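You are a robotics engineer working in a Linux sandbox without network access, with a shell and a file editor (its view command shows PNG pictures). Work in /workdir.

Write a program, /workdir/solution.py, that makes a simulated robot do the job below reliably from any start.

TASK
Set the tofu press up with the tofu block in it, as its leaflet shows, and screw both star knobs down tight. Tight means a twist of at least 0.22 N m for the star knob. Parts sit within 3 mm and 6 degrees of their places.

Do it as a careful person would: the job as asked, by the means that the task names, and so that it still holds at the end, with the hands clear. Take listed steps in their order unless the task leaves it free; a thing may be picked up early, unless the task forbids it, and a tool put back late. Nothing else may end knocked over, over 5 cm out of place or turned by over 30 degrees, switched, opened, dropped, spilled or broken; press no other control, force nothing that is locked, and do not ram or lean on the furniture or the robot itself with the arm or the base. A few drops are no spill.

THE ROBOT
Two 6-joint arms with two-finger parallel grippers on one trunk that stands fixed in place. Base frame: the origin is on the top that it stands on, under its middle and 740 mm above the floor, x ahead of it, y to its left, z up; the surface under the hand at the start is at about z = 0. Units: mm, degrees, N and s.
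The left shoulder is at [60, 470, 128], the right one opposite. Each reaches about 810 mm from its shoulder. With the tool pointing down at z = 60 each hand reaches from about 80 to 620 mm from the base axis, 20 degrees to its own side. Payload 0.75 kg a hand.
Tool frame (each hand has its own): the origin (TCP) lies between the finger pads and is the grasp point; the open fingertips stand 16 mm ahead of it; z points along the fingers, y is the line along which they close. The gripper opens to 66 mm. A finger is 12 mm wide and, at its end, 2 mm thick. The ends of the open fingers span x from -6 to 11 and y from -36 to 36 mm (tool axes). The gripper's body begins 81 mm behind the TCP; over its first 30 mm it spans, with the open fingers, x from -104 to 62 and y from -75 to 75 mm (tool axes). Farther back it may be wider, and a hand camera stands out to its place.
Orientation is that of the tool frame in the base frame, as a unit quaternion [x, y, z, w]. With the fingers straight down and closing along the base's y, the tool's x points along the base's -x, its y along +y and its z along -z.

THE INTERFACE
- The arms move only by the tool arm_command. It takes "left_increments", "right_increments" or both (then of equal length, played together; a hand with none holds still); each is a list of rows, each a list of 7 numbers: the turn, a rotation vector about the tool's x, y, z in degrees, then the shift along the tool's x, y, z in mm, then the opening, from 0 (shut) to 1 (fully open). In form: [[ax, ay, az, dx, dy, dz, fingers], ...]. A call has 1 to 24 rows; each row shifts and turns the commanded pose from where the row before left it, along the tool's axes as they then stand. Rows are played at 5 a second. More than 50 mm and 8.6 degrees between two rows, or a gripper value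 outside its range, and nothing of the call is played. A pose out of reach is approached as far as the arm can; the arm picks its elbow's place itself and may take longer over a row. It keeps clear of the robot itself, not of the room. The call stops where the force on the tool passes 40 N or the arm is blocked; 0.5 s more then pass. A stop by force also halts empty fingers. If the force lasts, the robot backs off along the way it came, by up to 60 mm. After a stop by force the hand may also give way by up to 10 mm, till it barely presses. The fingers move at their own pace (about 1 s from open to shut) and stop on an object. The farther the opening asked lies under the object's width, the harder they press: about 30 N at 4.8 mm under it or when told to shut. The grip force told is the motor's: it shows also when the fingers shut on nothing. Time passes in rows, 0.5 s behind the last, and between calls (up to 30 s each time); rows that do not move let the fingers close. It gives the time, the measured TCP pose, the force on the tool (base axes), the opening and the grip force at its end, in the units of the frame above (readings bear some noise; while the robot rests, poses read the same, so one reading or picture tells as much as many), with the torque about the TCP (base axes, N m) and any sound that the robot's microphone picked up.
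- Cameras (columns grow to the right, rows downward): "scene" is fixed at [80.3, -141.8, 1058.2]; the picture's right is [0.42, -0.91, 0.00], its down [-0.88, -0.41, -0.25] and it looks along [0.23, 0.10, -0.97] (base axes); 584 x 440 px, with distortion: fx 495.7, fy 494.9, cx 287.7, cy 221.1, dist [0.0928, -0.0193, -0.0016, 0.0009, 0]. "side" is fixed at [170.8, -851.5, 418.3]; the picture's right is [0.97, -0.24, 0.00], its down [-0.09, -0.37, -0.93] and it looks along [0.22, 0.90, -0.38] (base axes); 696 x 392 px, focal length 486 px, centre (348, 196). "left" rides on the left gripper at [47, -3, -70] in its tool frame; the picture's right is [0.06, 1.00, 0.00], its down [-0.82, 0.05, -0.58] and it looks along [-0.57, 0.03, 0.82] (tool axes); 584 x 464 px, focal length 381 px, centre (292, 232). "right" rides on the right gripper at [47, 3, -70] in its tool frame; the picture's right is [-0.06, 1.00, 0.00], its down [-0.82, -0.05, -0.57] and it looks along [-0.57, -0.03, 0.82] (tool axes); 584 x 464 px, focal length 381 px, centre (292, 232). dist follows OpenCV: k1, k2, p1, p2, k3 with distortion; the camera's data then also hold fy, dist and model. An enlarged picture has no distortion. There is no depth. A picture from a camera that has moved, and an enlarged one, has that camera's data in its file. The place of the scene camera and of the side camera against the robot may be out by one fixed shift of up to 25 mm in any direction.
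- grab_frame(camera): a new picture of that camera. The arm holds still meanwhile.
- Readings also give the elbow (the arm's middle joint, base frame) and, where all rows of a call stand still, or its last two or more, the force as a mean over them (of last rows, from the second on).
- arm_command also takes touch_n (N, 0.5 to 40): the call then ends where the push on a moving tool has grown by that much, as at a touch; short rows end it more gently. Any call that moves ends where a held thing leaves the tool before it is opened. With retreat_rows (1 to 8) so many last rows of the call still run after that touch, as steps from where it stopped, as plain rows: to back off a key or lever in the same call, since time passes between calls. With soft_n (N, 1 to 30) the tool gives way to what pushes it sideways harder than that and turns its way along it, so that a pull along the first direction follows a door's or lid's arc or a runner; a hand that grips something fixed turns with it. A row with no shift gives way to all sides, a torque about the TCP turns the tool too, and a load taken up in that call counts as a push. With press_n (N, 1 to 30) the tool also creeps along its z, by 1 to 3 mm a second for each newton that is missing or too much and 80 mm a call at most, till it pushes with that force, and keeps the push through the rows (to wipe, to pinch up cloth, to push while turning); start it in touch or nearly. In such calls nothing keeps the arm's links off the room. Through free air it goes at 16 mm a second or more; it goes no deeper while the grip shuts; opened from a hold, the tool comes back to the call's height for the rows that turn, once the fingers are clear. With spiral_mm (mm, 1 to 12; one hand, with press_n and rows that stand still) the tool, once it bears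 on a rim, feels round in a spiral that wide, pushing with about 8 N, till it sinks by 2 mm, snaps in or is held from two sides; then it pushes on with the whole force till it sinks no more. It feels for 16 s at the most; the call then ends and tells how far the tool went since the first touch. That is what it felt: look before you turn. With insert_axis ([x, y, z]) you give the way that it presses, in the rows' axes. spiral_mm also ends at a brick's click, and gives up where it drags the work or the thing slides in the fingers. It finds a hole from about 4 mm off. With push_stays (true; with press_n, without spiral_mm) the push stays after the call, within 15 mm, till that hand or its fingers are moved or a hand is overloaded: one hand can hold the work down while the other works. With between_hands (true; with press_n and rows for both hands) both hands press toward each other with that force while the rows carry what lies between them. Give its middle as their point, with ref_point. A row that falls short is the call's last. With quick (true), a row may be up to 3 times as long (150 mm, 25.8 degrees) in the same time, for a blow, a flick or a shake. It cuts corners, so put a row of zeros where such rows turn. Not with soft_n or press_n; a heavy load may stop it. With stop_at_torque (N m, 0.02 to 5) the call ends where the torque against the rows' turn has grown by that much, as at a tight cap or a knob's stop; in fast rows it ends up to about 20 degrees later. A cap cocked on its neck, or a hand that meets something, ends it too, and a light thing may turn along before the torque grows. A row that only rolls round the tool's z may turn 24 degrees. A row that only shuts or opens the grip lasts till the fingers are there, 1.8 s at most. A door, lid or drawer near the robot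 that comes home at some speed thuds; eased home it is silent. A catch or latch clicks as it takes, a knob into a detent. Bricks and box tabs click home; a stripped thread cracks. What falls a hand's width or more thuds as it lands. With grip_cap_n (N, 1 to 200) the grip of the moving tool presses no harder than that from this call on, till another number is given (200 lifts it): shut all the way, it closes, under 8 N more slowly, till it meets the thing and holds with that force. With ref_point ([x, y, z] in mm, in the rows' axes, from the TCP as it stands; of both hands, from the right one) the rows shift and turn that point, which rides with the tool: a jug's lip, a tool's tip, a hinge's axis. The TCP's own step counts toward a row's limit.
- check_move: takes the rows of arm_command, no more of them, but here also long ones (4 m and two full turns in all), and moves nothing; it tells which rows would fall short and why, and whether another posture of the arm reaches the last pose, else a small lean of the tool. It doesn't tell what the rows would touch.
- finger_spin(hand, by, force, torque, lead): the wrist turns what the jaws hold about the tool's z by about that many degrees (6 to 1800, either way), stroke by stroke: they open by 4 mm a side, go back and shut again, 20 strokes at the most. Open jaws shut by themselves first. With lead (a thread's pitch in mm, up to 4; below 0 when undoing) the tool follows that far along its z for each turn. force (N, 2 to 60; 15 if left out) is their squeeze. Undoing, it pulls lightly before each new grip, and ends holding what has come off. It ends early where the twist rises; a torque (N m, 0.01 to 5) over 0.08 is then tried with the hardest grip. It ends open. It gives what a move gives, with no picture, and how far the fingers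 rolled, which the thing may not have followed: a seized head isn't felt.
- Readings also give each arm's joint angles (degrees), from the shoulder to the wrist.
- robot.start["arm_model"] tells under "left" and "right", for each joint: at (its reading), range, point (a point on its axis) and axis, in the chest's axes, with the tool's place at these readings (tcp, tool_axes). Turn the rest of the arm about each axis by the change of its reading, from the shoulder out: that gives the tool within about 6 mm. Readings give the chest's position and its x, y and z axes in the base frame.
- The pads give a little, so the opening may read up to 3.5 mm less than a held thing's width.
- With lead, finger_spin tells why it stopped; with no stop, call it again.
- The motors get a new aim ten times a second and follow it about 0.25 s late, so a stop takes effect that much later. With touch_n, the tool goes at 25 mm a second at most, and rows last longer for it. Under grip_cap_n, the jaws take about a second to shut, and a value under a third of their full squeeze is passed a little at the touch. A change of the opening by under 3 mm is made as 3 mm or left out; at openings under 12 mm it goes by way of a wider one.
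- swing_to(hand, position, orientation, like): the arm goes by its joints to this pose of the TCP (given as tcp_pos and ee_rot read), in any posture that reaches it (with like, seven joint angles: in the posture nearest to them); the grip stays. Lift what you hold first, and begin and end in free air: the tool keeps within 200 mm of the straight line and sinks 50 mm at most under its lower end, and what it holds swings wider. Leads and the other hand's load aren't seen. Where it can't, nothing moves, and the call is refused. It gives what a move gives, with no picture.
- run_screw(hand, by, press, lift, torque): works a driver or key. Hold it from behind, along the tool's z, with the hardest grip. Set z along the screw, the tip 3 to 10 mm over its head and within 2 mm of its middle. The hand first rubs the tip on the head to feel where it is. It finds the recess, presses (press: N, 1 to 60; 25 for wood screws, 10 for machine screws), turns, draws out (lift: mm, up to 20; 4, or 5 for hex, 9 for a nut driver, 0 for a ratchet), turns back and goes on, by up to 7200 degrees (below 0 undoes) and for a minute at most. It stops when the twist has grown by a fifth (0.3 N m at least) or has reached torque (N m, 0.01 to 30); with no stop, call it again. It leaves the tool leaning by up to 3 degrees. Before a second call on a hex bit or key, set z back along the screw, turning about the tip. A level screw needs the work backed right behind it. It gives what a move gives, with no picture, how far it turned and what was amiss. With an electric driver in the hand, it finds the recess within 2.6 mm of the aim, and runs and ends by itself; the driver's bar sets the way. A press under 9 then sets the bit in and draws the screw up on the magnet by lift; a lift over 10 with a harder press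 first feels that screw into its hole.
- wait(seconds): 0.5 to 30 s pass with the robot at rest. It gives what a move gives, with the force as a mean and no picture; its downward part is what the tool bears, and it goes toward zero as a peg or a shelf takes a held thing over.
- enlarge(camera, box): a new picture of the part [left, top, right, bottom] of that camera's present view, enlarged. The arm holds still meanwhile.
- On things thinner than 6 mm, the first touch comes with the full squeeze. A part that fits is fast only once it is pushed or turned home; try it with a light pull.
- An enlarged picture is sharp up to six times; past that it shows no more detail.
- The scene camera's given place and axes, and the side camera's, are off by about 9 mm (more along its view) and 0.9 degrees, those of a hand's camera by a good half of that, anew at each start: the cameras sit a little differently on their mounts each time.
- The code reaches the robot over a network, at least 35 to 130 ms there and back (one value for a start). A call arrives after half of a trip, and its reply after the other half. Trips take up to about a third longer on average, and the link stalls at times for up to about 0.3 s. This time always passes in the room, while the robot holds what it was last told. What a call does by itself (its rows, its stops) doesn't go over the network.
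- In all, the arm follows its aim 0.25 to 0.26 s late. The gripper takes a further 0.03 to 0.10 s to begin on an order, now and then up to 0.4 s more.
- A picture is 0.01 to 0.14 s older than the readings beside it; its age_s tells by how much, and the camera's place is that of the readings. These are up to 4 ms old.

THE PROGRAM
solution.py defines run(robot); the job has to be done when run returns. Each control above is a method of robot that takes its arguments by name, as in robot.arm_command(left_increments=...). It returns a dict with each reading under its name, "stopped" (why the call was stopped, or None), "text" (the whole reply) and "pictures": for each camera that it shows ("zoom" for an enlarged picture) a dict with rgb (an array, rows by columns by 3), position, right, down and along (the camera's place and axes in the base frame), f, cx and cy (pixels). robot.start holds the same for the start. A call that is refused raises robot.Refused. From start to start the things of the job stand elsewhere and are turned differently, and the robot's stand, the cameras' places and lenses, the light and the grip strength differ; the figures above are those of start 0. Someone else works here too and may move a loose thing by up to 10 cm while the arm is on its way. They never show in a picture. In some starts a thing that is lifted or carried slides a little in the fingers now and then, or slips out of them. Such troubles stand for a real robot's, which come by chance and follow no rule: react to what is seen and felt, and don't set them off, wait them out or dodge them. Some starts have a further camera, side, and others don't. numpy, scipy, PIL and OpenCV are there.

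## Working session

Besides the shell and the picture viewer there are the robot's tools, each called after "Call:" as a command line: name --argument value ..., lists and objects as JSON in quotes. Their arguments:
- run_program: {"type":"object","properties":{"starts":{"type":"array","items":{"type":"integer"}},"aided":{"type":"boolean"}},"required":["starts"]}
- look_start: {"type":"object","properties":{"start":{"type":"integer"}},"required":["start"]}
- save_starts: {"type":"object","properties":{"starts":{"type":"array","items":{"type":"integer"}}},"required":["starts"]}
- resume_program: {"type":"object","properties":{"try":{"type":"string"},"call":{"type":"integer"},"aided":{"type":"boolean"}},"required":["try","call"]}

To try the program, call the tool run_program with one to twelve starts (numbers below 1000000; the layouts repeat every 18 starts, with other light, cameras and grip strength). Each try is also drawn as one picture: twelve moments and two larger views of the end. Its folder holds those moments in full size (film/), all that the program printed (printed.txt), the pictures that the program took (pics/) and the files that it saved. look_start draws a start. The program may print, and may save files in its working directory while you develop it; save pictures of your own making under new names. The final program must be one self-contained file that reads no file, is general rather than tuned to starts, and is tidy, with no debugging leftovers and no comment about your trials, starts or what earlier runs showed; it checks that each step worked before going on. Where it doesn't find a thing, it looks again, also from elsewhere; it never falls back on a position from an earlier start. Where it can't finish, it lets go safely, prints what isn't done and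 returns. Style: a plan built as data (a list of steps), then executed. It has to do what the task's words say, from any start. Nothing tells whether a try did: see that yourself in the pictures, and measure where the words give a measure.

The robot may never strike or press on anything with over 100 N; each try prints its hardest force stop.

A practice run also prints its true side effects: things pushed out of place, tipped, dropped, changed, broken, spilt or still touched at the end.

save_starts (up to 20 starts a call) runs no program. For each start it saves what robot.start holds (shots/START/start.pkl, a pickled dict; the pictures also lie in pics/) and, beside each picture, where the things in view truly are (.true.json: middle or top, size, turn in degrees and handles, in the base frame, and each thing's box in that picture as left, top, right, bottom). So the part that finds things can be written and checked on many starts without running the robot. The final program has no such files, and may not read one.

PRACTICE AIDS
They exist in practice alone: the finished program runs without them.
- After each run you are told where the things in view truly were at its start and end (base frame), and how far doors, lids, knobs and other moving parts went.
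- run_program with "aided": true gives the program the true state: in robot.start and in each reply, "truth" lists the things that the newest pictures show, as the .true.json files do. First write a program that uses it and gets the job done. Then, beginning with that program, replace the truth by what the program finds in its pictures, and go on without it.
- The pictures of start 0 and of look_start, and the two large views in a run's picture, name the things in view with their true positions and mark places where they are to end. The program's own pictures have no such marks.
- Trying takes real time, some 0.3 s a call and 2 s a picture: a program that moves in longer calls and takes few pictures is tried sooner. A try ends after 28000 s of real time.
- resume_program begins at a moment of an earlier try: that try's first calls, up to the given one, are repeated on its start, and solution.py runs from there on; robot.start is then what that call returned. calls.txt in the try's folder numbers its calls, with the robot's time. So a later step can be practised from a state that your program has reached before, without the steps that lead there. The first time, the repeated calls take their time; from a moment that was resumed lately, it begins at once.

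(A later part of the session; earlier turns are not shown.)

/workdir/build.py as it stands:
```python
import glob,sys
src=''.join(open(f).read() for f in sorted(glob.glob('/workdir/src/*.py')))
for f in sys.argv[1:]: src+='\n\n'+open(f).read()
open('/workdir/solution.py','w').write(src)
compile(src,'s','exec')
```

```bash
cd /workdir && ls && wc -l src/*.py exp/*.py && cat mk.py && cat src/i_job.py
```

```text
build.py
cal.py
cal2.py
cal3.py
devlib.py
dims.py
dims2.py
ed.py
exp
fing.py
fit1.py
kl
lg
mk.py
mont.py
old
pics
plan_test.py
replay1.py
runs
shots
smoke.py
solution.py
src
start0
t1.py
t2.py
t3.py
t4.py
t5.py
t6.py
tmp
tools_list.py
tools_mont.py
tools_reach.py
   112 src/a_geometry.py
   126 src/b_shapes.py
   336 src/c_vision.py
   179 src/d_parts.py
   189 src/e_belief.py
   250 src/f_rig.py
   118 src/g_survey.py
   257 src/h_handler.py
   269 src/i_job.py
    35 exp/base0.py
    35 exp/common.py
    37 exp/dev.py
    57 exp/e1.py
    64 exp/e2.py
    64 exp/e3.py
    44 exp/e4.py
    20 exp/e5.py
    32 exp/e6.py
    26 exp/e7.py
    15 exp/e8.py
    13 exp/e9.py
     1 exp/p.py
    43 exp/run.py
    26 exp/t_flip.py
    13 exp/t_fric.py
    81 exp/t_knob.py
    19 exp/t_side.py
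     7 exp/t_tofu.py
    29 exp/t_tofu2.py
    17 exp/t_tofu3.py
  2514 total
"""mk.py [run_dir step] [extra files]: builds the dev program, resuming from a saved state if given."""
import sys,subprocess,base64,zlib,pickle
a=sys.argv[1:];extra=[x for x in a if x.endswith('.py')];a=[x for x in a if x not in extra]
subprocess.run(['python3','build.py','exp/dev.py','exp/run.py']+extra,check=True)
if a:
    raw=open(f'runs/{a[0]}/state{a[1]}.pkl','rb').read()
    s=open('solution.py').read().replace('RESUME=None','RESUME=%r'%base64.b64encode(zlib.compress(raw)).decode());open('solution.py','w').write(s)
    print('resume try',a[0],'call',pickle.loads(raw)[1]['n'])


# ---------------------------------------------------------------- the job

Step = namedtuple("Step", "action words kind rod height")
BOARD_SEAT, KNOB_ON_TIP, KNOB_ON_SLEEVE = 73.6, 127.5, 121.0
THREAD_PITCH, NOTCH, KNOB_GAP = 1.25, 36 * DEG, 56
SNUG, TIGHT = 0.16, 0.42  # N m as the wrist reads them, which is with its own friction
ATTEMPTS = 5


class Job(Handler):
    def __init__(self, robot):
        super().__init__(robot)
        self.seated = {}

    def loose(self, kind):
        parts = [part for part in self.parts if part.kind is kind and part not in self.seated.values()]
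        if not parts:
            raise Setback("no " + kind.name + " is in sight")
        return [part for part in parts if part.parent is self.base] or parts

    def seat_of(self, step):
        return self.base.pose @ flat(step.rod * ROD_AT, 0, z=step.height)

    def free_spots(self, part):
        """The board may also change hands lying crosswise on the tofu."""
        on_tofu = part.kind is BOARD and (TOFU.name, 0) in self.seated
        return itertools.chain([self.base.pose @ flat(0, 0, np.pi / 2, BOARD_SEAT)] * on_tofu, super().free_spots(part))

    def error_of(self, part, step):
        """How far the part is from its seat: sideways and upward in mm, turned and tilted in degrees."""
        local = inverse(self.seat_of(step)) @ part.pose
        yaw = 0.0 if part.kind.round else abs(wrap(yaw_of(local), np.pi))
        return norm(local[:2, 3]), local[2, 3], yaw / DEG, tilt_of(local) / DEG

    def post_watch(self, arm):
        """The cameras that can tell where the held part is over the press: the other hand's helps with large parts."""
        other, part = self.other(arm), arm.held
        pose = None if part.kind.round else self.vantage(other, [part, self.base], part.pose[:3, 3] - Z * 25)
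        if pose is None:
            return [arm] if part.kind.round else [self.scene, arm]
        self.travel(other, pose, within=12)
        return [other, arm]

    def landmarks(self):
        return [self.base] + [part for part in self.seated.values() if part.kind is BOARD]

    def sight(self, arm, cameras, rods=()):
        """Measures the press, the ends of these rods and the held part."""
        wholes, results = {camera: self.view(camera) for camera in cameras}, []
        for board in self.landmarks()[1:]:
            board.loosen(spread(0.1, 0.1, 0.2, 0.3))
        for camera, whole in wholes.items():
            results += [self.observe(part, whole, least=0.45) for part in self.landmarks() if self.shows(part, whole)]
            if rods:
                points = apply(self.base.pose, [(rod * ROD_AT, 0, z) for rod in rods for z in (ROD_TOP, ROD_TOP - 50)])
                view = self.close_up(camera, whole, points, 30)
                results += [self.observe(self.base, view)] if self.shows(self.base, view) else []
        if results and not any(results):
            raise Setback("the base is not where it was")
        if arm.held:
            self.check_load(arm, wholes)

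    def confirm(self, arm, part, step):
        """Looks whether the part has its place in the press."""
        seat = self.seat_of(step)
        local = inverse(seat) @ part.pose
        start = flat(0, 0, yaw_of(local)) if part.kind.round else flat(*local[:2, 3], yaw_of(local))
        part.put(seat @ start, spread(1.0, 1.5, 0.7 if part.kind.round else 2, 1.5), self.base)
        self.base.loosen(spread(0, 0.3, 0.7, 0))
        if not part.kind.round:
            self.park(self.other(arm))
            self.inspect(arm, self.base, bearing(arm.shoulder, seat[:3, 3]))
        whole = self.view(arm)
        if part.kind.round:
            self.observe(self.base, whole, least=0.45)
        seen = self.observe(part, self.close_up(arm, whole, part.outline_points(), 30), near=spread(3, 3, 5, 4))
        aside, above, turned, tilted = self.error_of(part, step)
        self.note("CONFIRM", part.name, seen, np.array([aside, above, turned, tilted]))
        if not seen or aside > 2.3 or abs(above) > 2.3 or turned > 4 or tilted > 4:
            raise Setback("the " + part.name + " does not sit right")
        self.seated[step.kind.name, step.rod] = part

    def lay(self, step):
        """Sets the pan, the grid or the tofu down in the press."""
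        below = max([BASE_TOP + 5] + [part.local[2, 3] + part.kind.height for part in self.seated.values()])
        rise = below - step.height + 16
        arm = self.fetch(self.loose(step.kind), self.seat_of(step), rise)
        part, goal = arm.held, self.bring(arm, lambda: self.seat_of(step), rise)
        cameras = self.post_watch(arm)
        self.sight(arm, cameras)
        self.settle(arm, shifted(goal(), Z * (rise - 9)), within=1.5, rounds=5)
        self.sight(arm, cameras)
        self.steer(arm, goal, [height for height in (28, 20, 12, 6, 3) if height < rise - 12])
        self.touch_down(arm, goal)
        self.leave(arm, arm.grip.width + 10)
        self.confirm(arm, part, step)

    def thread(self, step):
        """Slides the board, a collar or a sleeve down the rods, or sets a knob on its rod."""
        travel = ROD_TOP - step.height
        arm = self.fetch(self.loose(step.kind), self.seat_of(step), travel + 12)
        part, goal = arm.held, self.bring(arm, lambda: self.seat_of(step), travel + 12)
        rods = [step.rod] if step.rod else [1, -1]
        cameras = self.post_watch(arm)
        self.sight(arm, cameras, rods)
        for _ in range(4):
            self.settle(arm, shifted(goal(), Z * (travel + 9)), within=1.5, rounds=4)
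            self.sight(arm, cameras, rods)
            self.steer(arm, goal, [travel + 5])
            self.settle(arm, shifted(goal(), Z * (travel + 2.5)), within=0.9, rounds=6)
            self.note("  over", step_between(shifted(goal(), Z * travel), arm.pose) / [DEG, DEG, DEG, 1, 1, 1])
            self.lower(arm, goal, travel - 6)
            self.note("  then", np.array(self.error_of(part, step)), arm.force)
            if self.error_of(part, step)[1] > travel - 3:
                reply = self.play(arm, [self.row(arm)] * 3, press_n=4, spiral_mm=4,
                                  insert_axis=[float(v) for v in -arm.pose[2, :3]])
                self.note("  felt", reply["text"].split("\n")[-1][:200], arm.force)
            self.base.loosen(spread(0, 0.2, 0.5, 0))
            self.sight(arm, cameras, rods)
            self.note("  now", np.array(self.error_of(part, step)))
            if self.error_of(part, step)[1] < travel - 3:
                break
            self.rise(arm, 12)
        else:
            raise Setback("the " + part.name + " does not go on")
        self.steer(arm, goal, np.arange(self.error_of(part, step)[1] - 7, 3, -7))
        if part.kind is not KNOB:
            self.settle(arm, shifted(goal(), Z * 3), within=1.0, rounds=6)
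        self.lower(arm, goal, 2 if part.kind is COLLAR else -1.5)
        self.note("  slid", np.array(self.error_of(part, step)), arm.force)
        self.leave(arm, arm.grip.width + 12)
        self.confirm(arm, part, step)

    # ---- screwing

    def best_stroke(self, knob):
        """The easiest long clockwise turn of the knob, as (hold at its start, angle)."""
        options = []
        for arm, lean in itertools.product(self.arms, range(0, 31, 6)):
            holds = [Hold(0, arm, grip, tool_in_part(grip, lean * DEG)) for grip in KNOB.grips[::-1]]
            postures = [Posture(arm.shoulder, knob.pose @ hold.local) for hold in holds]
            free = [posture.strain() < 0.97 and self.room(arm, posture.tool, 54, [knob], alone=True) > 8 for posture in postures]
            for first, count in itertools.product(range(10), range(1, 7)):
                way = np.arange(first, first + count + 1) % 10
                if all(free[k] for k in way) and np.all(np.diff([postures[k].roll for k in way]) > 0):
                    strain = max(postures[k].strain() for k in way)
                    options.append((lean / 12 + 6 / count + strain ** 4, holds[first], count * NOTCH))
        if not options:
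            raise Setback("no hand can turn the star knob")
        return cheapest(options)[1:]

    def wind(self, arm, axis, angle, lead=0.0, **options):
        """Turns the tool clockwise about the upright line through a point, sinking by lead for each turn."""
        count = int(abs(angle) / (7.5 * DEG)) + 1
        poses = [shifted(turned_about(arm.pose, -Z * a, axis), -Z * lead * a / (2 * np.pi))
                 for a in np.linspace(0, angle, count + 1)[1:]]
        return self.follow(arm, poses, **options)

    def track_knob(self, arm, knob):
        """Measures the knob on its rod, and with it where the press now stands."""
        whole = self.view(arm)
        for part in self.landmarks():
            part.loosen(spread(0, 0.5, 1.0, 0) if part is self.base else spread(0.2, 0.2, 0.3, 0.7))
            if self.shows(part, whole):
                self.observe(part, whole, least=0.45)
        if not self.observe(knob, self.close_up(arm, whole, knob.outline_points(), 30), near=spread(1, 12, 2, 2)):
            raise Setback("the star knob is not where it was")

    def stroke(self, arm, knob, grip, angle):
        """Grips the knob and turns it once; gives the angle turned and the twist that it took at the end."""
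        self.set_fingers(arm, 0)
        start, axis = arm.pose, knob.pose[:3, 3]
        if abs(arm.gap - grip.width + 2.5) > 3:
            self.set_fingers(arm, KNOB_GAP)
            raise Setback("the fingers missed the star knob")
        reply = self.wind(arm, axis, angle, THREAD_PITCH, stop_at_torque=SNUG)
        log = [round(arm.twist, 2)]
        for _ in range(40 if reply["stopped"] or -arm.twist > SNUG else 0):
            if -arm.twist > TIGHT:
                break
            reply = self.wind(arm, axis, 2 * DEG)
            log.append((round(wrap(yaw_of(start) - yaw_of(arm.pose) - angle / 2) / DEG + angle / 2 / DEG, 1), round(arm.twist, 2), reply.get("sound") or ""))
        turned, twist = wrap(yaw_of(start) - yaw_of(arm.pose) - angle / 2) + angle / 2, -arm.twist
        self.note("  turned", round(turned / DEG), log, "F", arm.force, "z", round(knob.local[2, 3], 1), "base", self.base.pose[:2, 3], round(yaw_of(self.base.pose) / DEG, 1), self.heights())
        if twist > SNUG:
            self.wind(arm, axis, -5 * DEG)
        self.set_fingers(arm, KNOB_GAP)
        return turned, twist

    def screw(self, step):
        """Turns the knob down to the step's height, or until it is tight."""
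        knob = self.seated[KNOB.name, step.rod]
        hold, angle = self.best_stroke(knob)
        self.note("stroke", hold.arm.name, angle / DEG, "lean", -np.arcsin(hold.local[2, 0]) / DEG)
        arm, facing = hold.arm, yaw_of(knob.local)

        def goal():
            spin = facing + wrap(yaw_of(knob.local) - facing, NOTCH)
            return frame(self.base.pose[:3, :3] @ turn(Z * spin), knob.pose[:3, 3]) @ hold.local

        self.park(self.other(arm))
        self.travel(arm, shifted(goal(), Z * 35))
        self.track_knob(arm, knob)
        self.set_fingers(arm, KNOB_GAP)
        self.steer(arm, goal, (20, 10, 3))
        for _ in range(int(14 * 2 * np.pi / angle)):
            self.track_knob(arm, knob)
            if knob.local[2, 3] < step.height:
                break
            self.settle(arm, goal(), within=1.0, rounds=5)
            turned, twist = self.stroke(arm, knob, hold.grip, angle)
            local = flat(step.rod * ROD_AT, 0, yaw_of(knob.local) - turned, knob.local[2, 3] - THREAD_PITCH * turned / (2 * np.pi))
            knob.put(self.base.pose @ local, spread(0.7, 5, 0.3, 0.7), self.base)
            if twist > TIGHT:
                break
            self.wind(arm, knob.pose[:3, 3], wrap(yaw_of(arm.pose) - yaw_of(goal()) + turned) - turned)
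        else:
            raise Setback("the star knob does not get tight")
        self.leave(arm, KNOB_GAP)

    # ---- carrying the plan out

    def clear_hands(self):
        for arm in sorted(self.arms, key=lambda arm: arm.held is not None):
            if not arm.held and arm.pose[2, 3] < 200:
                self.rise(arm, 40)
            self.clear_press(arm)
            if arm.held:
                self.unload(arm)
            self.set_fingers(arm, FULL_GAP, grip_cap_n=NO_CAP)
            self.park(arm)

    def recover(self):
        """Frees the hands, takes them out of sight and looks afresh at all that is not yet in the press."""
        self.clear_hands()
        self.review([part for part in self.parts if part is not self.leaflet and part.parent is not self.base])

    def carry_out(self, step):
        for attempt in range(ATTEMPTS):
            try:
                if attempt:
                    self.recover()
                step.action(self, step)
                return True
            except Setback as setback:
                self.note("Setback:", setback)
        return False


PLAN = [
    Step(Job.lay, "put the drip pan into the frame", PAN, 0, 20),
    Step(Job.lay, "put the draining grid into the pan", GRID, 0, 23.6),
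    Step(Job.lay, "put the tofu on the grid", TOFU, 0, 31.6),
    Step(Job.thread, "put the pressing board on the rods", BOARD, 0, BOARD_SEAT),
    Step(Job.thread, "put a steel collar on the first rod", COLLAR, 1, 87.6),
    Step(Job.thread, "put a steel collar on the second rod", COLLAR, -1, 87.6),
    Step(Job.thread, "put a spacer sleeve on the first rod", SLEEVE, 1, 95.6),
    Step(Job.thread, "put a spacer sleeve on the second rod", SLEEVE, -1, 95.6),
    Step(Job.thread, "put a star knob on the first rod", KNOB, 1, KNOB_ON_TIP),
    Step(Job.screw, "run the first knob down to its sleeve", KNOB, 1, KNOB_ON_SLEEVE),
    Step(Job.thread, "put a star knob on the second rod", KNOB, -1, KNOB_ON_TIP),
    Step(Job.screw, "run the second knob down to its sleeve", KNOB, -1, KNOB_ON_SLEEVE),
    Step(Job.screw, "screw the first knob tight", KNOB, 1, 0),
    Step(Job.screw, "screw the second knob tight", KNOB, -1, 0),
    Step(Job.screw, "try the first knob again", KNOB, 1, 0),
    Step(Job.screw, "try the second knob again", KNOB, -1, 0),
]
```

View /workdir/start0/pics/000_scene.png

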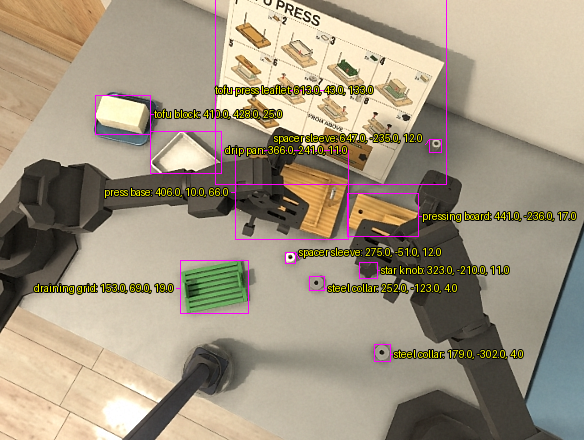

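```bash
cd /workdir && cat src/a_geometry.py src/b_shapes.py src/d_parts.py
```

```text
import functools
import itertools
from collections import namedtuple

import cv2
import numpy as np
from scipy.spatial import ConvexHull
from scipy.spatial.transform import Rotation

X, Y, Z = np.eye(3)
DEG = np.pi / 180


# ---------------------------------------------------------------- geometry

def unit(v):
    v = np.asarray(v, float)
    return v / np.maximum(np.linalg.norm(v, axis=-1, keepdims=True), 1e-9)


def norm(v):
    return float(np.linalg.norm(v))


def turn(vector):
    """Rotation matrix of a rotation vector in radians."""
    return Rotation.from_rotvec(vector).as_matrix()


def turn_of(matrix):
    return Rotation.from_matrix(matrix).as_rotvec()


def frame(rot=None, pos=(0, 0, 0)):
    out = np.eye(4)
    if rot is not None:
        out[:3, :3] = rot
    out[:3, 3] = pos
    return out


def flat(x, y, yaw=0.0, z=0.0):
    return frame(turn(Z * yaw), (x, y, z))


def inverse(pose):
    return frame(pose[:3, :3].T, -pose[:3, :3].T @ pose[:3, 3])


def apply(pose, points):
    return np.asarray(points, float) @ pose[:3, :3].T + pose[:3, 3]


def moved(pose, step):
    """The pose turned about its own origin by step[:3] and shifted by step[3:], in world axes."""
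    return frame(turn(step[:3]) @ pose[:3, :3], pose[:3, 3] + step[3:])


def step_between(start, end):
    return np.r_[turn_of(end[:3, :3] @ start[:3, :3].T), end[:3, 3] - start[:3, 3]]


def shifted(pose, shift):
    return frame(pose[:3, :3], pose[:3, 3] + shift)


def turned_about(pose, vector, point):
    rot = turn(vector)
    return frame(rot, point - rot @ point) @ pose


def lever(arm):
    """Carries a step (turn, shift) from one point of a rigid thing to the point that lies arm farther."""
    out = np.eye(6)
    out[3:, :3] = np.cross(np.eye(3), arm).T
    return out


def yaw_of(pose):
    return float(np.arctan2(pose[1, 0], pose[0, 0]))


def tilt_of(pose):
    return float(np.arccos(np.clip(pose[2, 2], -1, 1)))


def wrap(angle, period=2 * np.pi):
    return (angle + period / 2) % period - period / 2


def heading(angle):
    return np.array([np.cos(angle), np.sin(angle), 0.0])


def bearing(start, end):
    return float(np.arctan2(end[1] - start[1], end[0] - start[0]))


def pointing_down(facing, lean=0.0):
    """Axes of a tool whose camera looks toward the heading facing, and whose fingers lean that way."""
    return turn(Z * facing) @ np.diag([-1.0, 1, -1]) @ turn(-Y * lean)


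def spread(tilt, yaw, across, height):
    """Covariance of a pose from its standard deviations in degrees and mm."""
    return np.diag(np.square([tilt * DEG, tilt * DEG, yaw * DEG, across, across, height]) + 1e-12)




def cheapest(options, default=None):
    return min(options, key=lambda option: option[0], default=default)
# ---------------------------------------------------------------- shapes

ANY, WOOD, GREEN, BRIGHT, DARK = range(5)


class Shape:
    """A rigid thing as points along its rounded edges, and as convex solids that hide and block."""

    def __init__(self):
        self.rows = np.zeros((0, 16))
        self.solids, self.corners = [], np.zeros((0, 3))

    def cloud(self):
        """Points on the surface, about 5 mm apart along the edges, for finding clearances."""
        points = np.vstack([self.rows[:, :3] + self.rows[:, 12:13] * unit(self.rows[:, 6:9] + self.rows[:, 9:12]),
                            self.corners])
        return points[np.unique(np.round(points / 5), axis=0, return_index=True)[1]]

    def bounds(self):
        return self.cloud.min(0), self.cloud.max(0)

    def edge(self, points, tangent, face_a, face_b, radius, look, spacing, crease=True):
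        rows = np.zeros((len(points), 16))
        rows[:, 0:3], rows[:, 3:6], rows[:, 6:9], rows[:, 9:12] = points, tangent, face_a, face_b
        rows[:, 12:] = radius, look, spacing, crease
        self.rows = np.vstack([self.rows, rows])

    def line(self, start, end, face_a, face_b, radius, look, crease=True, spacing=1.5, weight=1.0):
        start, end = np.asarray(start, float), np.asarray(end, float)
        count = int(norm(end - start) / spacing)
        if count:
            along = (np.arange(count)[:, None] + 0.5) / count
            self.edge(start + along * (end - start), unit(end - start), face_a, face_b, radius, look,
                      spacing * weight, crease)

    def rim(self, points, normals, z, up, radius, look, spacing, crease=True):
        """A level edge along an outline; up is 1 where the level face looks up, -1 where it looks down."""
        self.edge(points - radius * normals + Z * (z - up * radius), np.cross(Z, normals), Z * up, normals,
                  radius, look, spacing, crease)

    def block(self, size, z0, z1, corner=0.0, bevel=0.0, at=(0, 0), look=ANY, edges="tbv", hollow=False, solid=True):
        """An upright block with rounded corners; edges picks its top, bottom and vertical ones."""
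        half = np.array([size[0] / 2 - corner, size[1] / 2 - corner, 0])
        middle = np.array([at[0], at[1], 0.0])
        spacing = 1.5 if half.any() else 0.6
        points, normals = [], []
        for k in range(4):
            out, onward = heading(k * np.pi / 2), heading((k + 1) * np.pi / 2)
            pivot = middle + half * (out + onward)
            length = 2 * abs(half @ onward)
            for s in np.arange(2.0, length - 1.9, spacing):
                points.append(pivot + corner * out - s * onward)
                normals.append(out)
            count = int(corner * np.pi / 2 / spacing) if corner > 2.5 else 0
            for a in (k + (np.arange(count) + 0.5) / max(count, 1)) * np.pi / 2:
                points.append(pivot + corner * heading(a))
                normals.append(heading(a))
            if "v" in edges:
                self.line(pivot + Z * (z0 + bevel + 0.5), pivot + Z * (z1 - bevel - 0.5), out, onward, corner, look,
                          crease=corner < 2.5, spacing=spacing)
        points, normals = np.array(points), np.array(normals) * (-1 if hollow else 1)
        if "t" in edges:
            self.rim(points, normals, z1, 1, bevel, look, spacing)
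        if "b" in edges:
            self.rim(points, normals, z0, -1, bevel, look, spacing)
        if solid and not hollow:
            self.solid(size, z0, z1, corner, 0.3 * bevel + 0.15, at)

    def lathe(self, profile, at=(0, 0), look=ANY, spacing=0.5):
        """A turned surface through (radius, z) points, listed with the material on the left."""
        profile, middle = np.array(profile, float), np.array([at[0], at[1], 0.0])
        faces = unit(np.diff(profile, axis=0))[:, ::-1] * [1, -1]
        for (radius, z), before, after in zip(profile[1:-1], faces[:-1], faces[1:]):
            count = int(2 * np.pi * radius / spacing)
            out = np.array([heading(a) for a in np.arange(count) * 2 * np.pi / count])
            self.edge(middle + radius * out + z * Z, np.cross(Z, out), before[0] * out + before[1] * Z,
                      after[0] * out + after[1] * Z, 0, look, spacing)
        for (radius, z0), (_, z1), face in zip(profile[:-1], profile[1:], faces):
            for k in range(4 if face[0] > 0.999 else 0):
                self.line(middle + Z * (z0 + 0.3), middle + Z * (z1 - 0.3), heading(k * np.pi / 2),
                          heading((k + 1) * np.pi / 2), radius, look, crease=False, spacing=spacing)

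    def solid(self, size, z0, z1, corner=0.0, inset=0.15, at=(0, 0)):
        count = 4 if corner < 0.3 else 8 if corner < 0.4 * min(size) else 24
        sides = np.array([heading(a) for a in np.arange(count) * 2 * np.pi / count])
        reach = np.abs(sides[:, :2]) @ (np.array(size) / 2 - corner) + corner + sides[:, :2] @ np.array(at, float)
        self.solids.append((np.vstack([sides, Z, -Z]), np.r_[reach, z1, -z0] - inset))

    def hull(self, points):
        planes = np.unique(ConvexHull(points).equations.round(4), axis=0)
        self.solids.append((planes[:, :3], -planes[:, 3]))
        self.corners = np.vstack([self.corners, points])

    def box(self, xs, ys, zs):
        self.hull(list(itertools.product(xs, ys, zs)))

    def distance(self, points, within):
        """A lower bound of the least distance from the points, or within where that is less."""
        low, high = self.bounds
        points = points[np.all((points > low - within - 3) & (points < high + within + 3), axis=1)]
        if not len(points):
            return within
        return min([within] + [float((points @ normals.T - reach).max(1).min()) for normals, reach in self.solids])


def hidden(points, eye, solids):
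    """Which of the points cannot be seen from eye; all are given in the solids' frame."""
    out = np.zeros(len(points), bool)
    rays = eye - points
    for normals, reach in solids:
        room = reach - points @ normals.T
        rate = rays @ normals.T
        rate[np.abs(rate) < 1e-9] = 1e-9
        when = room / rate
        out |= np.where(rate < 0, when, 0).max(1).clip(0.002) < np.where(rate > 0, when, 1).min(1).clip(None, 1)
    return out




def clearance(body, other, within=30.0):
    there = inverse(other.pose) @ body.pose
    return min(other.shape.distance(apply(there, body.shape.cloud), within),
               body.shape.distance(apply(inverse(there), other.shape.cloud), within))
# ---------------------------------------------------------------- the parts of the press (mm)

BASE_TOP, ROD_AT, ROD_TOP = 20.0, 90.0, 132.5


def base_shape():
    shape = Shape()
    shape.block((224, 140), 7.8, BASE_TOP, corner=2, bevel=2, look=WOOD)
    shape.block((221.5, 137), 0, 7.8, corner=0.5, bevel=0.5, edges="b")
    shape.block((153, 117), BASE_TOP, BASE_TOP + 5, corner=0.4, bevel=0.4, edges="tb", solid=False)
    shape.block((143, 107), BASE_TOP, BASE_TOP + 5, bevel=0.4, edges="tb", hollow=True)
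    for side in (1, -1):
        shape.solid((153, 5), BASE_TOP, BASE_TOP + 5, inset=0.3, at=(0, side * 56))
        shape.solid((5, 117), BASE_TOP, BASE_TOP + 5, inset=0.3, at=(side * 74, 0))
        at = (side * ROD_AT, 0)
        shape.lathe([(3.9, BASE_TOP), (3.9, ROD_TOP - 0.9), (3.0, ROD_TOP), (0, ROD_TOP)], at)
        shape.solid((8, 8), BASE_TOP, ROD_TOP - 0.5, 4, 0.3, at)
    return shape


def pan_shape():
    shape = Shape()
    shape.block((140, 104), 0, 22, corner=8, bevel=0.8, look=BRIGHT, edges="t", solid=False)
    shape.block((140, 104), 0, 22, corner=8, bevel=4, look=BRIGHT, edges="bv", solid=False)
    shape.block((134, 98), 0, 22, corner=5, bevel=0.8, edges="t", hollow=True)
    shape.solid((140, 104), 0, 3, 8, 1.4)
    for side in (1, -1):
        shape.solid((128, 3), 2, 22, inset=0.5, at=(0, side * 50.5))
        shape.solid((3, 92), 2, 22, inset=0.5, at=(side * 68.5, 0))
    return shape


def grid_shape():
    shape = Shape()
    shape.block((128, 88), 0, 8, corner=0.8, bevel=0.8, look=GREEN)
    for side in (1, -1):
        shape.block((4.5, 32), 7, 38, corner=1.5, bevel=1.5, at=(side * 56.6, 0), look=GREEN, edges="tv")
        for gap in range(-3, 4):
            y = gap * 11.44 + side * 2.5
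            shape.line((-53, y, 7.2), (53, y, 7.2), Z, -side * Y, 0.8, ANY, weight=0.3)
    return shape


def tofu_shape(width=56.0):
    shape = Shape()
    shape.block((98, width), 0, 42, corner=2.4, bevel=2.4, look=BRIGHT)
    return shape


def board_shape():
    shape = Shape()
    shape.block((216, 80), 0, 14, look=WOOD)
    shape.block((80, 18), 13, 34, corner=2.5, bevel=2.5, edges="tv")
    for side in (1, -1):
        shape.lathe([(9, 14), (5, 14), (5, 0)], (side * ROD_AT, 0))
    return shape


def ring_shape(diameter, height):
    shape, outer = Shape(), diameter / 2
    shape.lathe([(4.5, 0), (outer - 0.6, 0), (outer, 0.6), (outer, height - 0.6), (outer - 0.6, height),
                 (5.1, height), (4.5, height - 0.6), (4.5, 0)])
    shape.solid((diameter, diameter), 0, height - 0.4, outer, 0.3)
    return shape


def knob_shape():
    shape, angles = Shape(), np.arange(240) * np.pi / 120
    outline = np.array([(17.85 + 2.15 * np.cos(5 * a)) * heading(a) for a in angles])
    normals = np.cross(unit(np.roll(outline, -1, 0) - np.roll(outline, 1, 0)), Z)
    shape.rim(outline, normals, 21.4, 1, 1.8, DARK, 0.5)
    shape.rim(outline, normals, 12, -1, 1.8, DARK, 0.5)
    shape.lathe([(0, 0), (9.85, 0), (9.85, 12)], look=DARK)
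    shape.solid((31, 31), 12, 21.4, 15.5, 0.7)
    shape.solid((19.7, 19.7), 0, 12, 9.85, 0.3)
    for lobe in range(5):
        shape.solid((12, 12), 12, 21.4, 6, 0.7, 14 * heading(lobe * 72 * DEG)[:2])
    return shape




def leaflet_shape():
    """The leaning leaflet; its origin is the middle of its lower edge and x points away from the robot."""
    shape, up = Shape(), unit([134, 0, 265])
    front = np.cross(up, Y)
    shape.line((0, -210, 1), (0, 210, 1), front, -up, 0, BRIGHT, spacing=6)
    for side in (1, -1):
        shape.line((0, side * 210, 0), (134, side * 210, 265), unit(front + side * Y * 0.1), unit(side * Y * 0.1 - front), 0,
                   BRIGHT, spacing=6)
    shape.hull([(x, y, z) for x, z in ((0, 0), (134, 267), (145, 267), (200, 0)) for y in (-212, 212)])
    return shape


def column_shape(*tiers):
    """A part of the robot's stand, from (diameter, height) pairs."""
    shape = Shape()
    for diameter, height in tiers:
        shape.block((diameter, diameter), 0, height, corner=diameter / 2, edges="t")
    return shape


Grip = namedtuple("Grip", "tip facing width cost")
Sign = namedtuple("Sign", "look level outline angles cell area", defaults=[((-80, -620), (740, 660))])
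Kind = namedtuple("Kind", "name shape height round sign grips spare foot", defaults=((), 0, 0))


def grips(tips, facings, width, cost=0.0):
    """Ways to grip: where the fingertips go, which way the camera faces, how wide the part is there."""
    return [Grip(np.array(tip, float), facing * DEG, width, cost) for tip in tips for facing in facings]


AROUND = range(0, 360, 30)
HALF_TURN = np.arange(0, 180, 5) * DEG
LOWER_EDGE = np.array([((0, y), (-1, 0)) for y in range(-208, 209, 2)]
                      + [((x, k * 210), (0, k)) for x in range(2, 22) for k in (1, -1)], float).swapaxes(0, 1)
PAN_RIM = np.concatenate([oblong(132, 96), oblong(142, 106) * [[[1]], [[-1]]]], axis=1)
HOLE = Sign(ANY, 16, circle(4.5), [0.0], 1.2)

LEAFLET = Kind("leaflet", leaflet_shape(), 265, False,
               Sign(BRIGHT, 0, LOWER_EDGE, np.arange(-20, 21, 2) * DEG, 3, ((300, -450), (610, 550))))
BASE = Kind("base", base_shape(), ROD_TOP, False, Sign(WOOD, 15, oblong(226, 142), HALF_TURN, 3))
PAN = Kind("drip pan", pan_shape(), 22, False, Sign(ANY, 22, PAN_RIM, np.arange(0, 180, 3) * DEG, 2),
           grips([(-38, 50.5, 8.5), (-38, -50.5, 8.5)], [0], 3) + grips([(38, 50.5, 8.5), (38, -50.5, 8.5)], [180], 3)
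           + grips([(0, 50.5, 8.5), (0, -50.5, 8.5)], (0, 180), 3, 3.0), spare=22)
GRID = Kind("draining grid", grid_shape(), 38, False, Sign(GREEN, 7, oblong(129, 89), HALF_TURN, 3),
            grips([(56.6, 0, 19)], [180], 32) + grips([(-56.6, 0, 19)], [0], 32)
            + grips([(56.6, 0, 21), (-56.6, 0, 21)], (90, 270), 4.5, 2.0), spare=20)
TOFU = Kind("tofu block", tofu_shape(), 42, False, Sign(BRIGHT, 44, oblong(98, 56), HALF_TURN, 3),
            grips([(0, 0, 15)], (0, 180), 56) + grips([(6, 0, 15), (-6, 0, 15)], (0, 180), 56, 1.5),
            spare=10, foot=4)
BOARD = Kind("pressing board", board_shape(), 34, False, Sign(WOOD, 8, oblong(218, 83), HALF_TURN, 3),
             grips([(0, 0, 17)], (0, 180), 18) + grips([(15, 0, 17), (-15, 0, 17)], (0, 180), 18, 1.0), spare=22)
COLLAR = Kind("steel collar", ring_shape(30, 8), 8, True, HOLE._replace(level=8), grips([(0, 0, 1.0)], AROUND, 30), 16)
SLEEVE = Kind("spacer sleeve", ring_shape(20, 24), 24, True, HOLE._replace(level=24), grips([(0, 0, 7)], AROUND, 20), 18)
KNOB = Kind("star knob", knob_shape(), 21.4, True, Sign(DARK, 17, circle(18.5), [0.0], 2),
            grips([(0, 0, 8)], range(0, 360, 36), 38.8), 16)
INVENTORY = [LEAFLET, BASE, BOARD, PAN, GRID, TOFU, KNOB, KNOB, COLLAR, COLLAR, SLEEVE, SLEEVE]


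# ---------------------------------------------------------------- the gripper (tool frame, mm)

FULL_GAP, FINGERTIP = 66.0, 16.0


def finger_outline(gap):
    """The edges of both fingers that the hand's own camera sees against the room."""
    shape, eye = Shape(), np.array([47.0, 0, -70])
    edges = [((7.9, 2.8, 14.4), (16.0, 18.3, -24), X), ((-1.0, -0.07, 15.9), (5.0, 0.08, 16.2), Z),
             ((-2.85, 0.15, 14.4), (-16.2, 3.74, -24), -Y)]
    for side, (start, end, outward) in itertools.product((1, -1), edges):
        start, end = ((np.array(p) + Y * gap / 2) * [1, side, 1] for p in (start, end))
        sight = unit(eye - start)
        normal = unit(np.cross(end - start, sight))
        normal *= np.sign(normal @ (outward * [1, side, 1]))
        shape.line(start, end, unit(normal + sight), unit(normal - sight), 0, DARK, spacing=0.3)
    return shape


@functools.lru_cache(None)
def finger_shape(gap, margin=0.0):
    shape = Shape()
    sections = ((FINGERTIP + margin, -3.5, 7.6, 2.2), (-24, -16.5, 17, 18.5), (-48, -27, 28, 23), (-78, -23, 23, 22))
    for side in (1, -1):
        shape.hull([(x, side * (y + gap / 2), z) for z, low, high, thick in sections
                    for x in (low - margin, high + margin) for y in (-margin, thick + margin)])
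    return shape


@functools.lru_cache(None)
def hand_shape(gap):
    shape = Shape()
    shape.solids, shape.corners = list(finger_shape(gap).solids), finger_shape(gap).corners
    shape.box((-22, 22), (-76, 76), (-100, -76))
    shape.box((-32, 32), (-76, 76), (-104, -97))
    shape.box((20, 64), (-14, 14), (-97, -69))
    shape.box((-116, -20), (-23, 23), (-140, -94))
    shape.box((-36, 36), (-36, 36), (-235, -100))
    return shape
```

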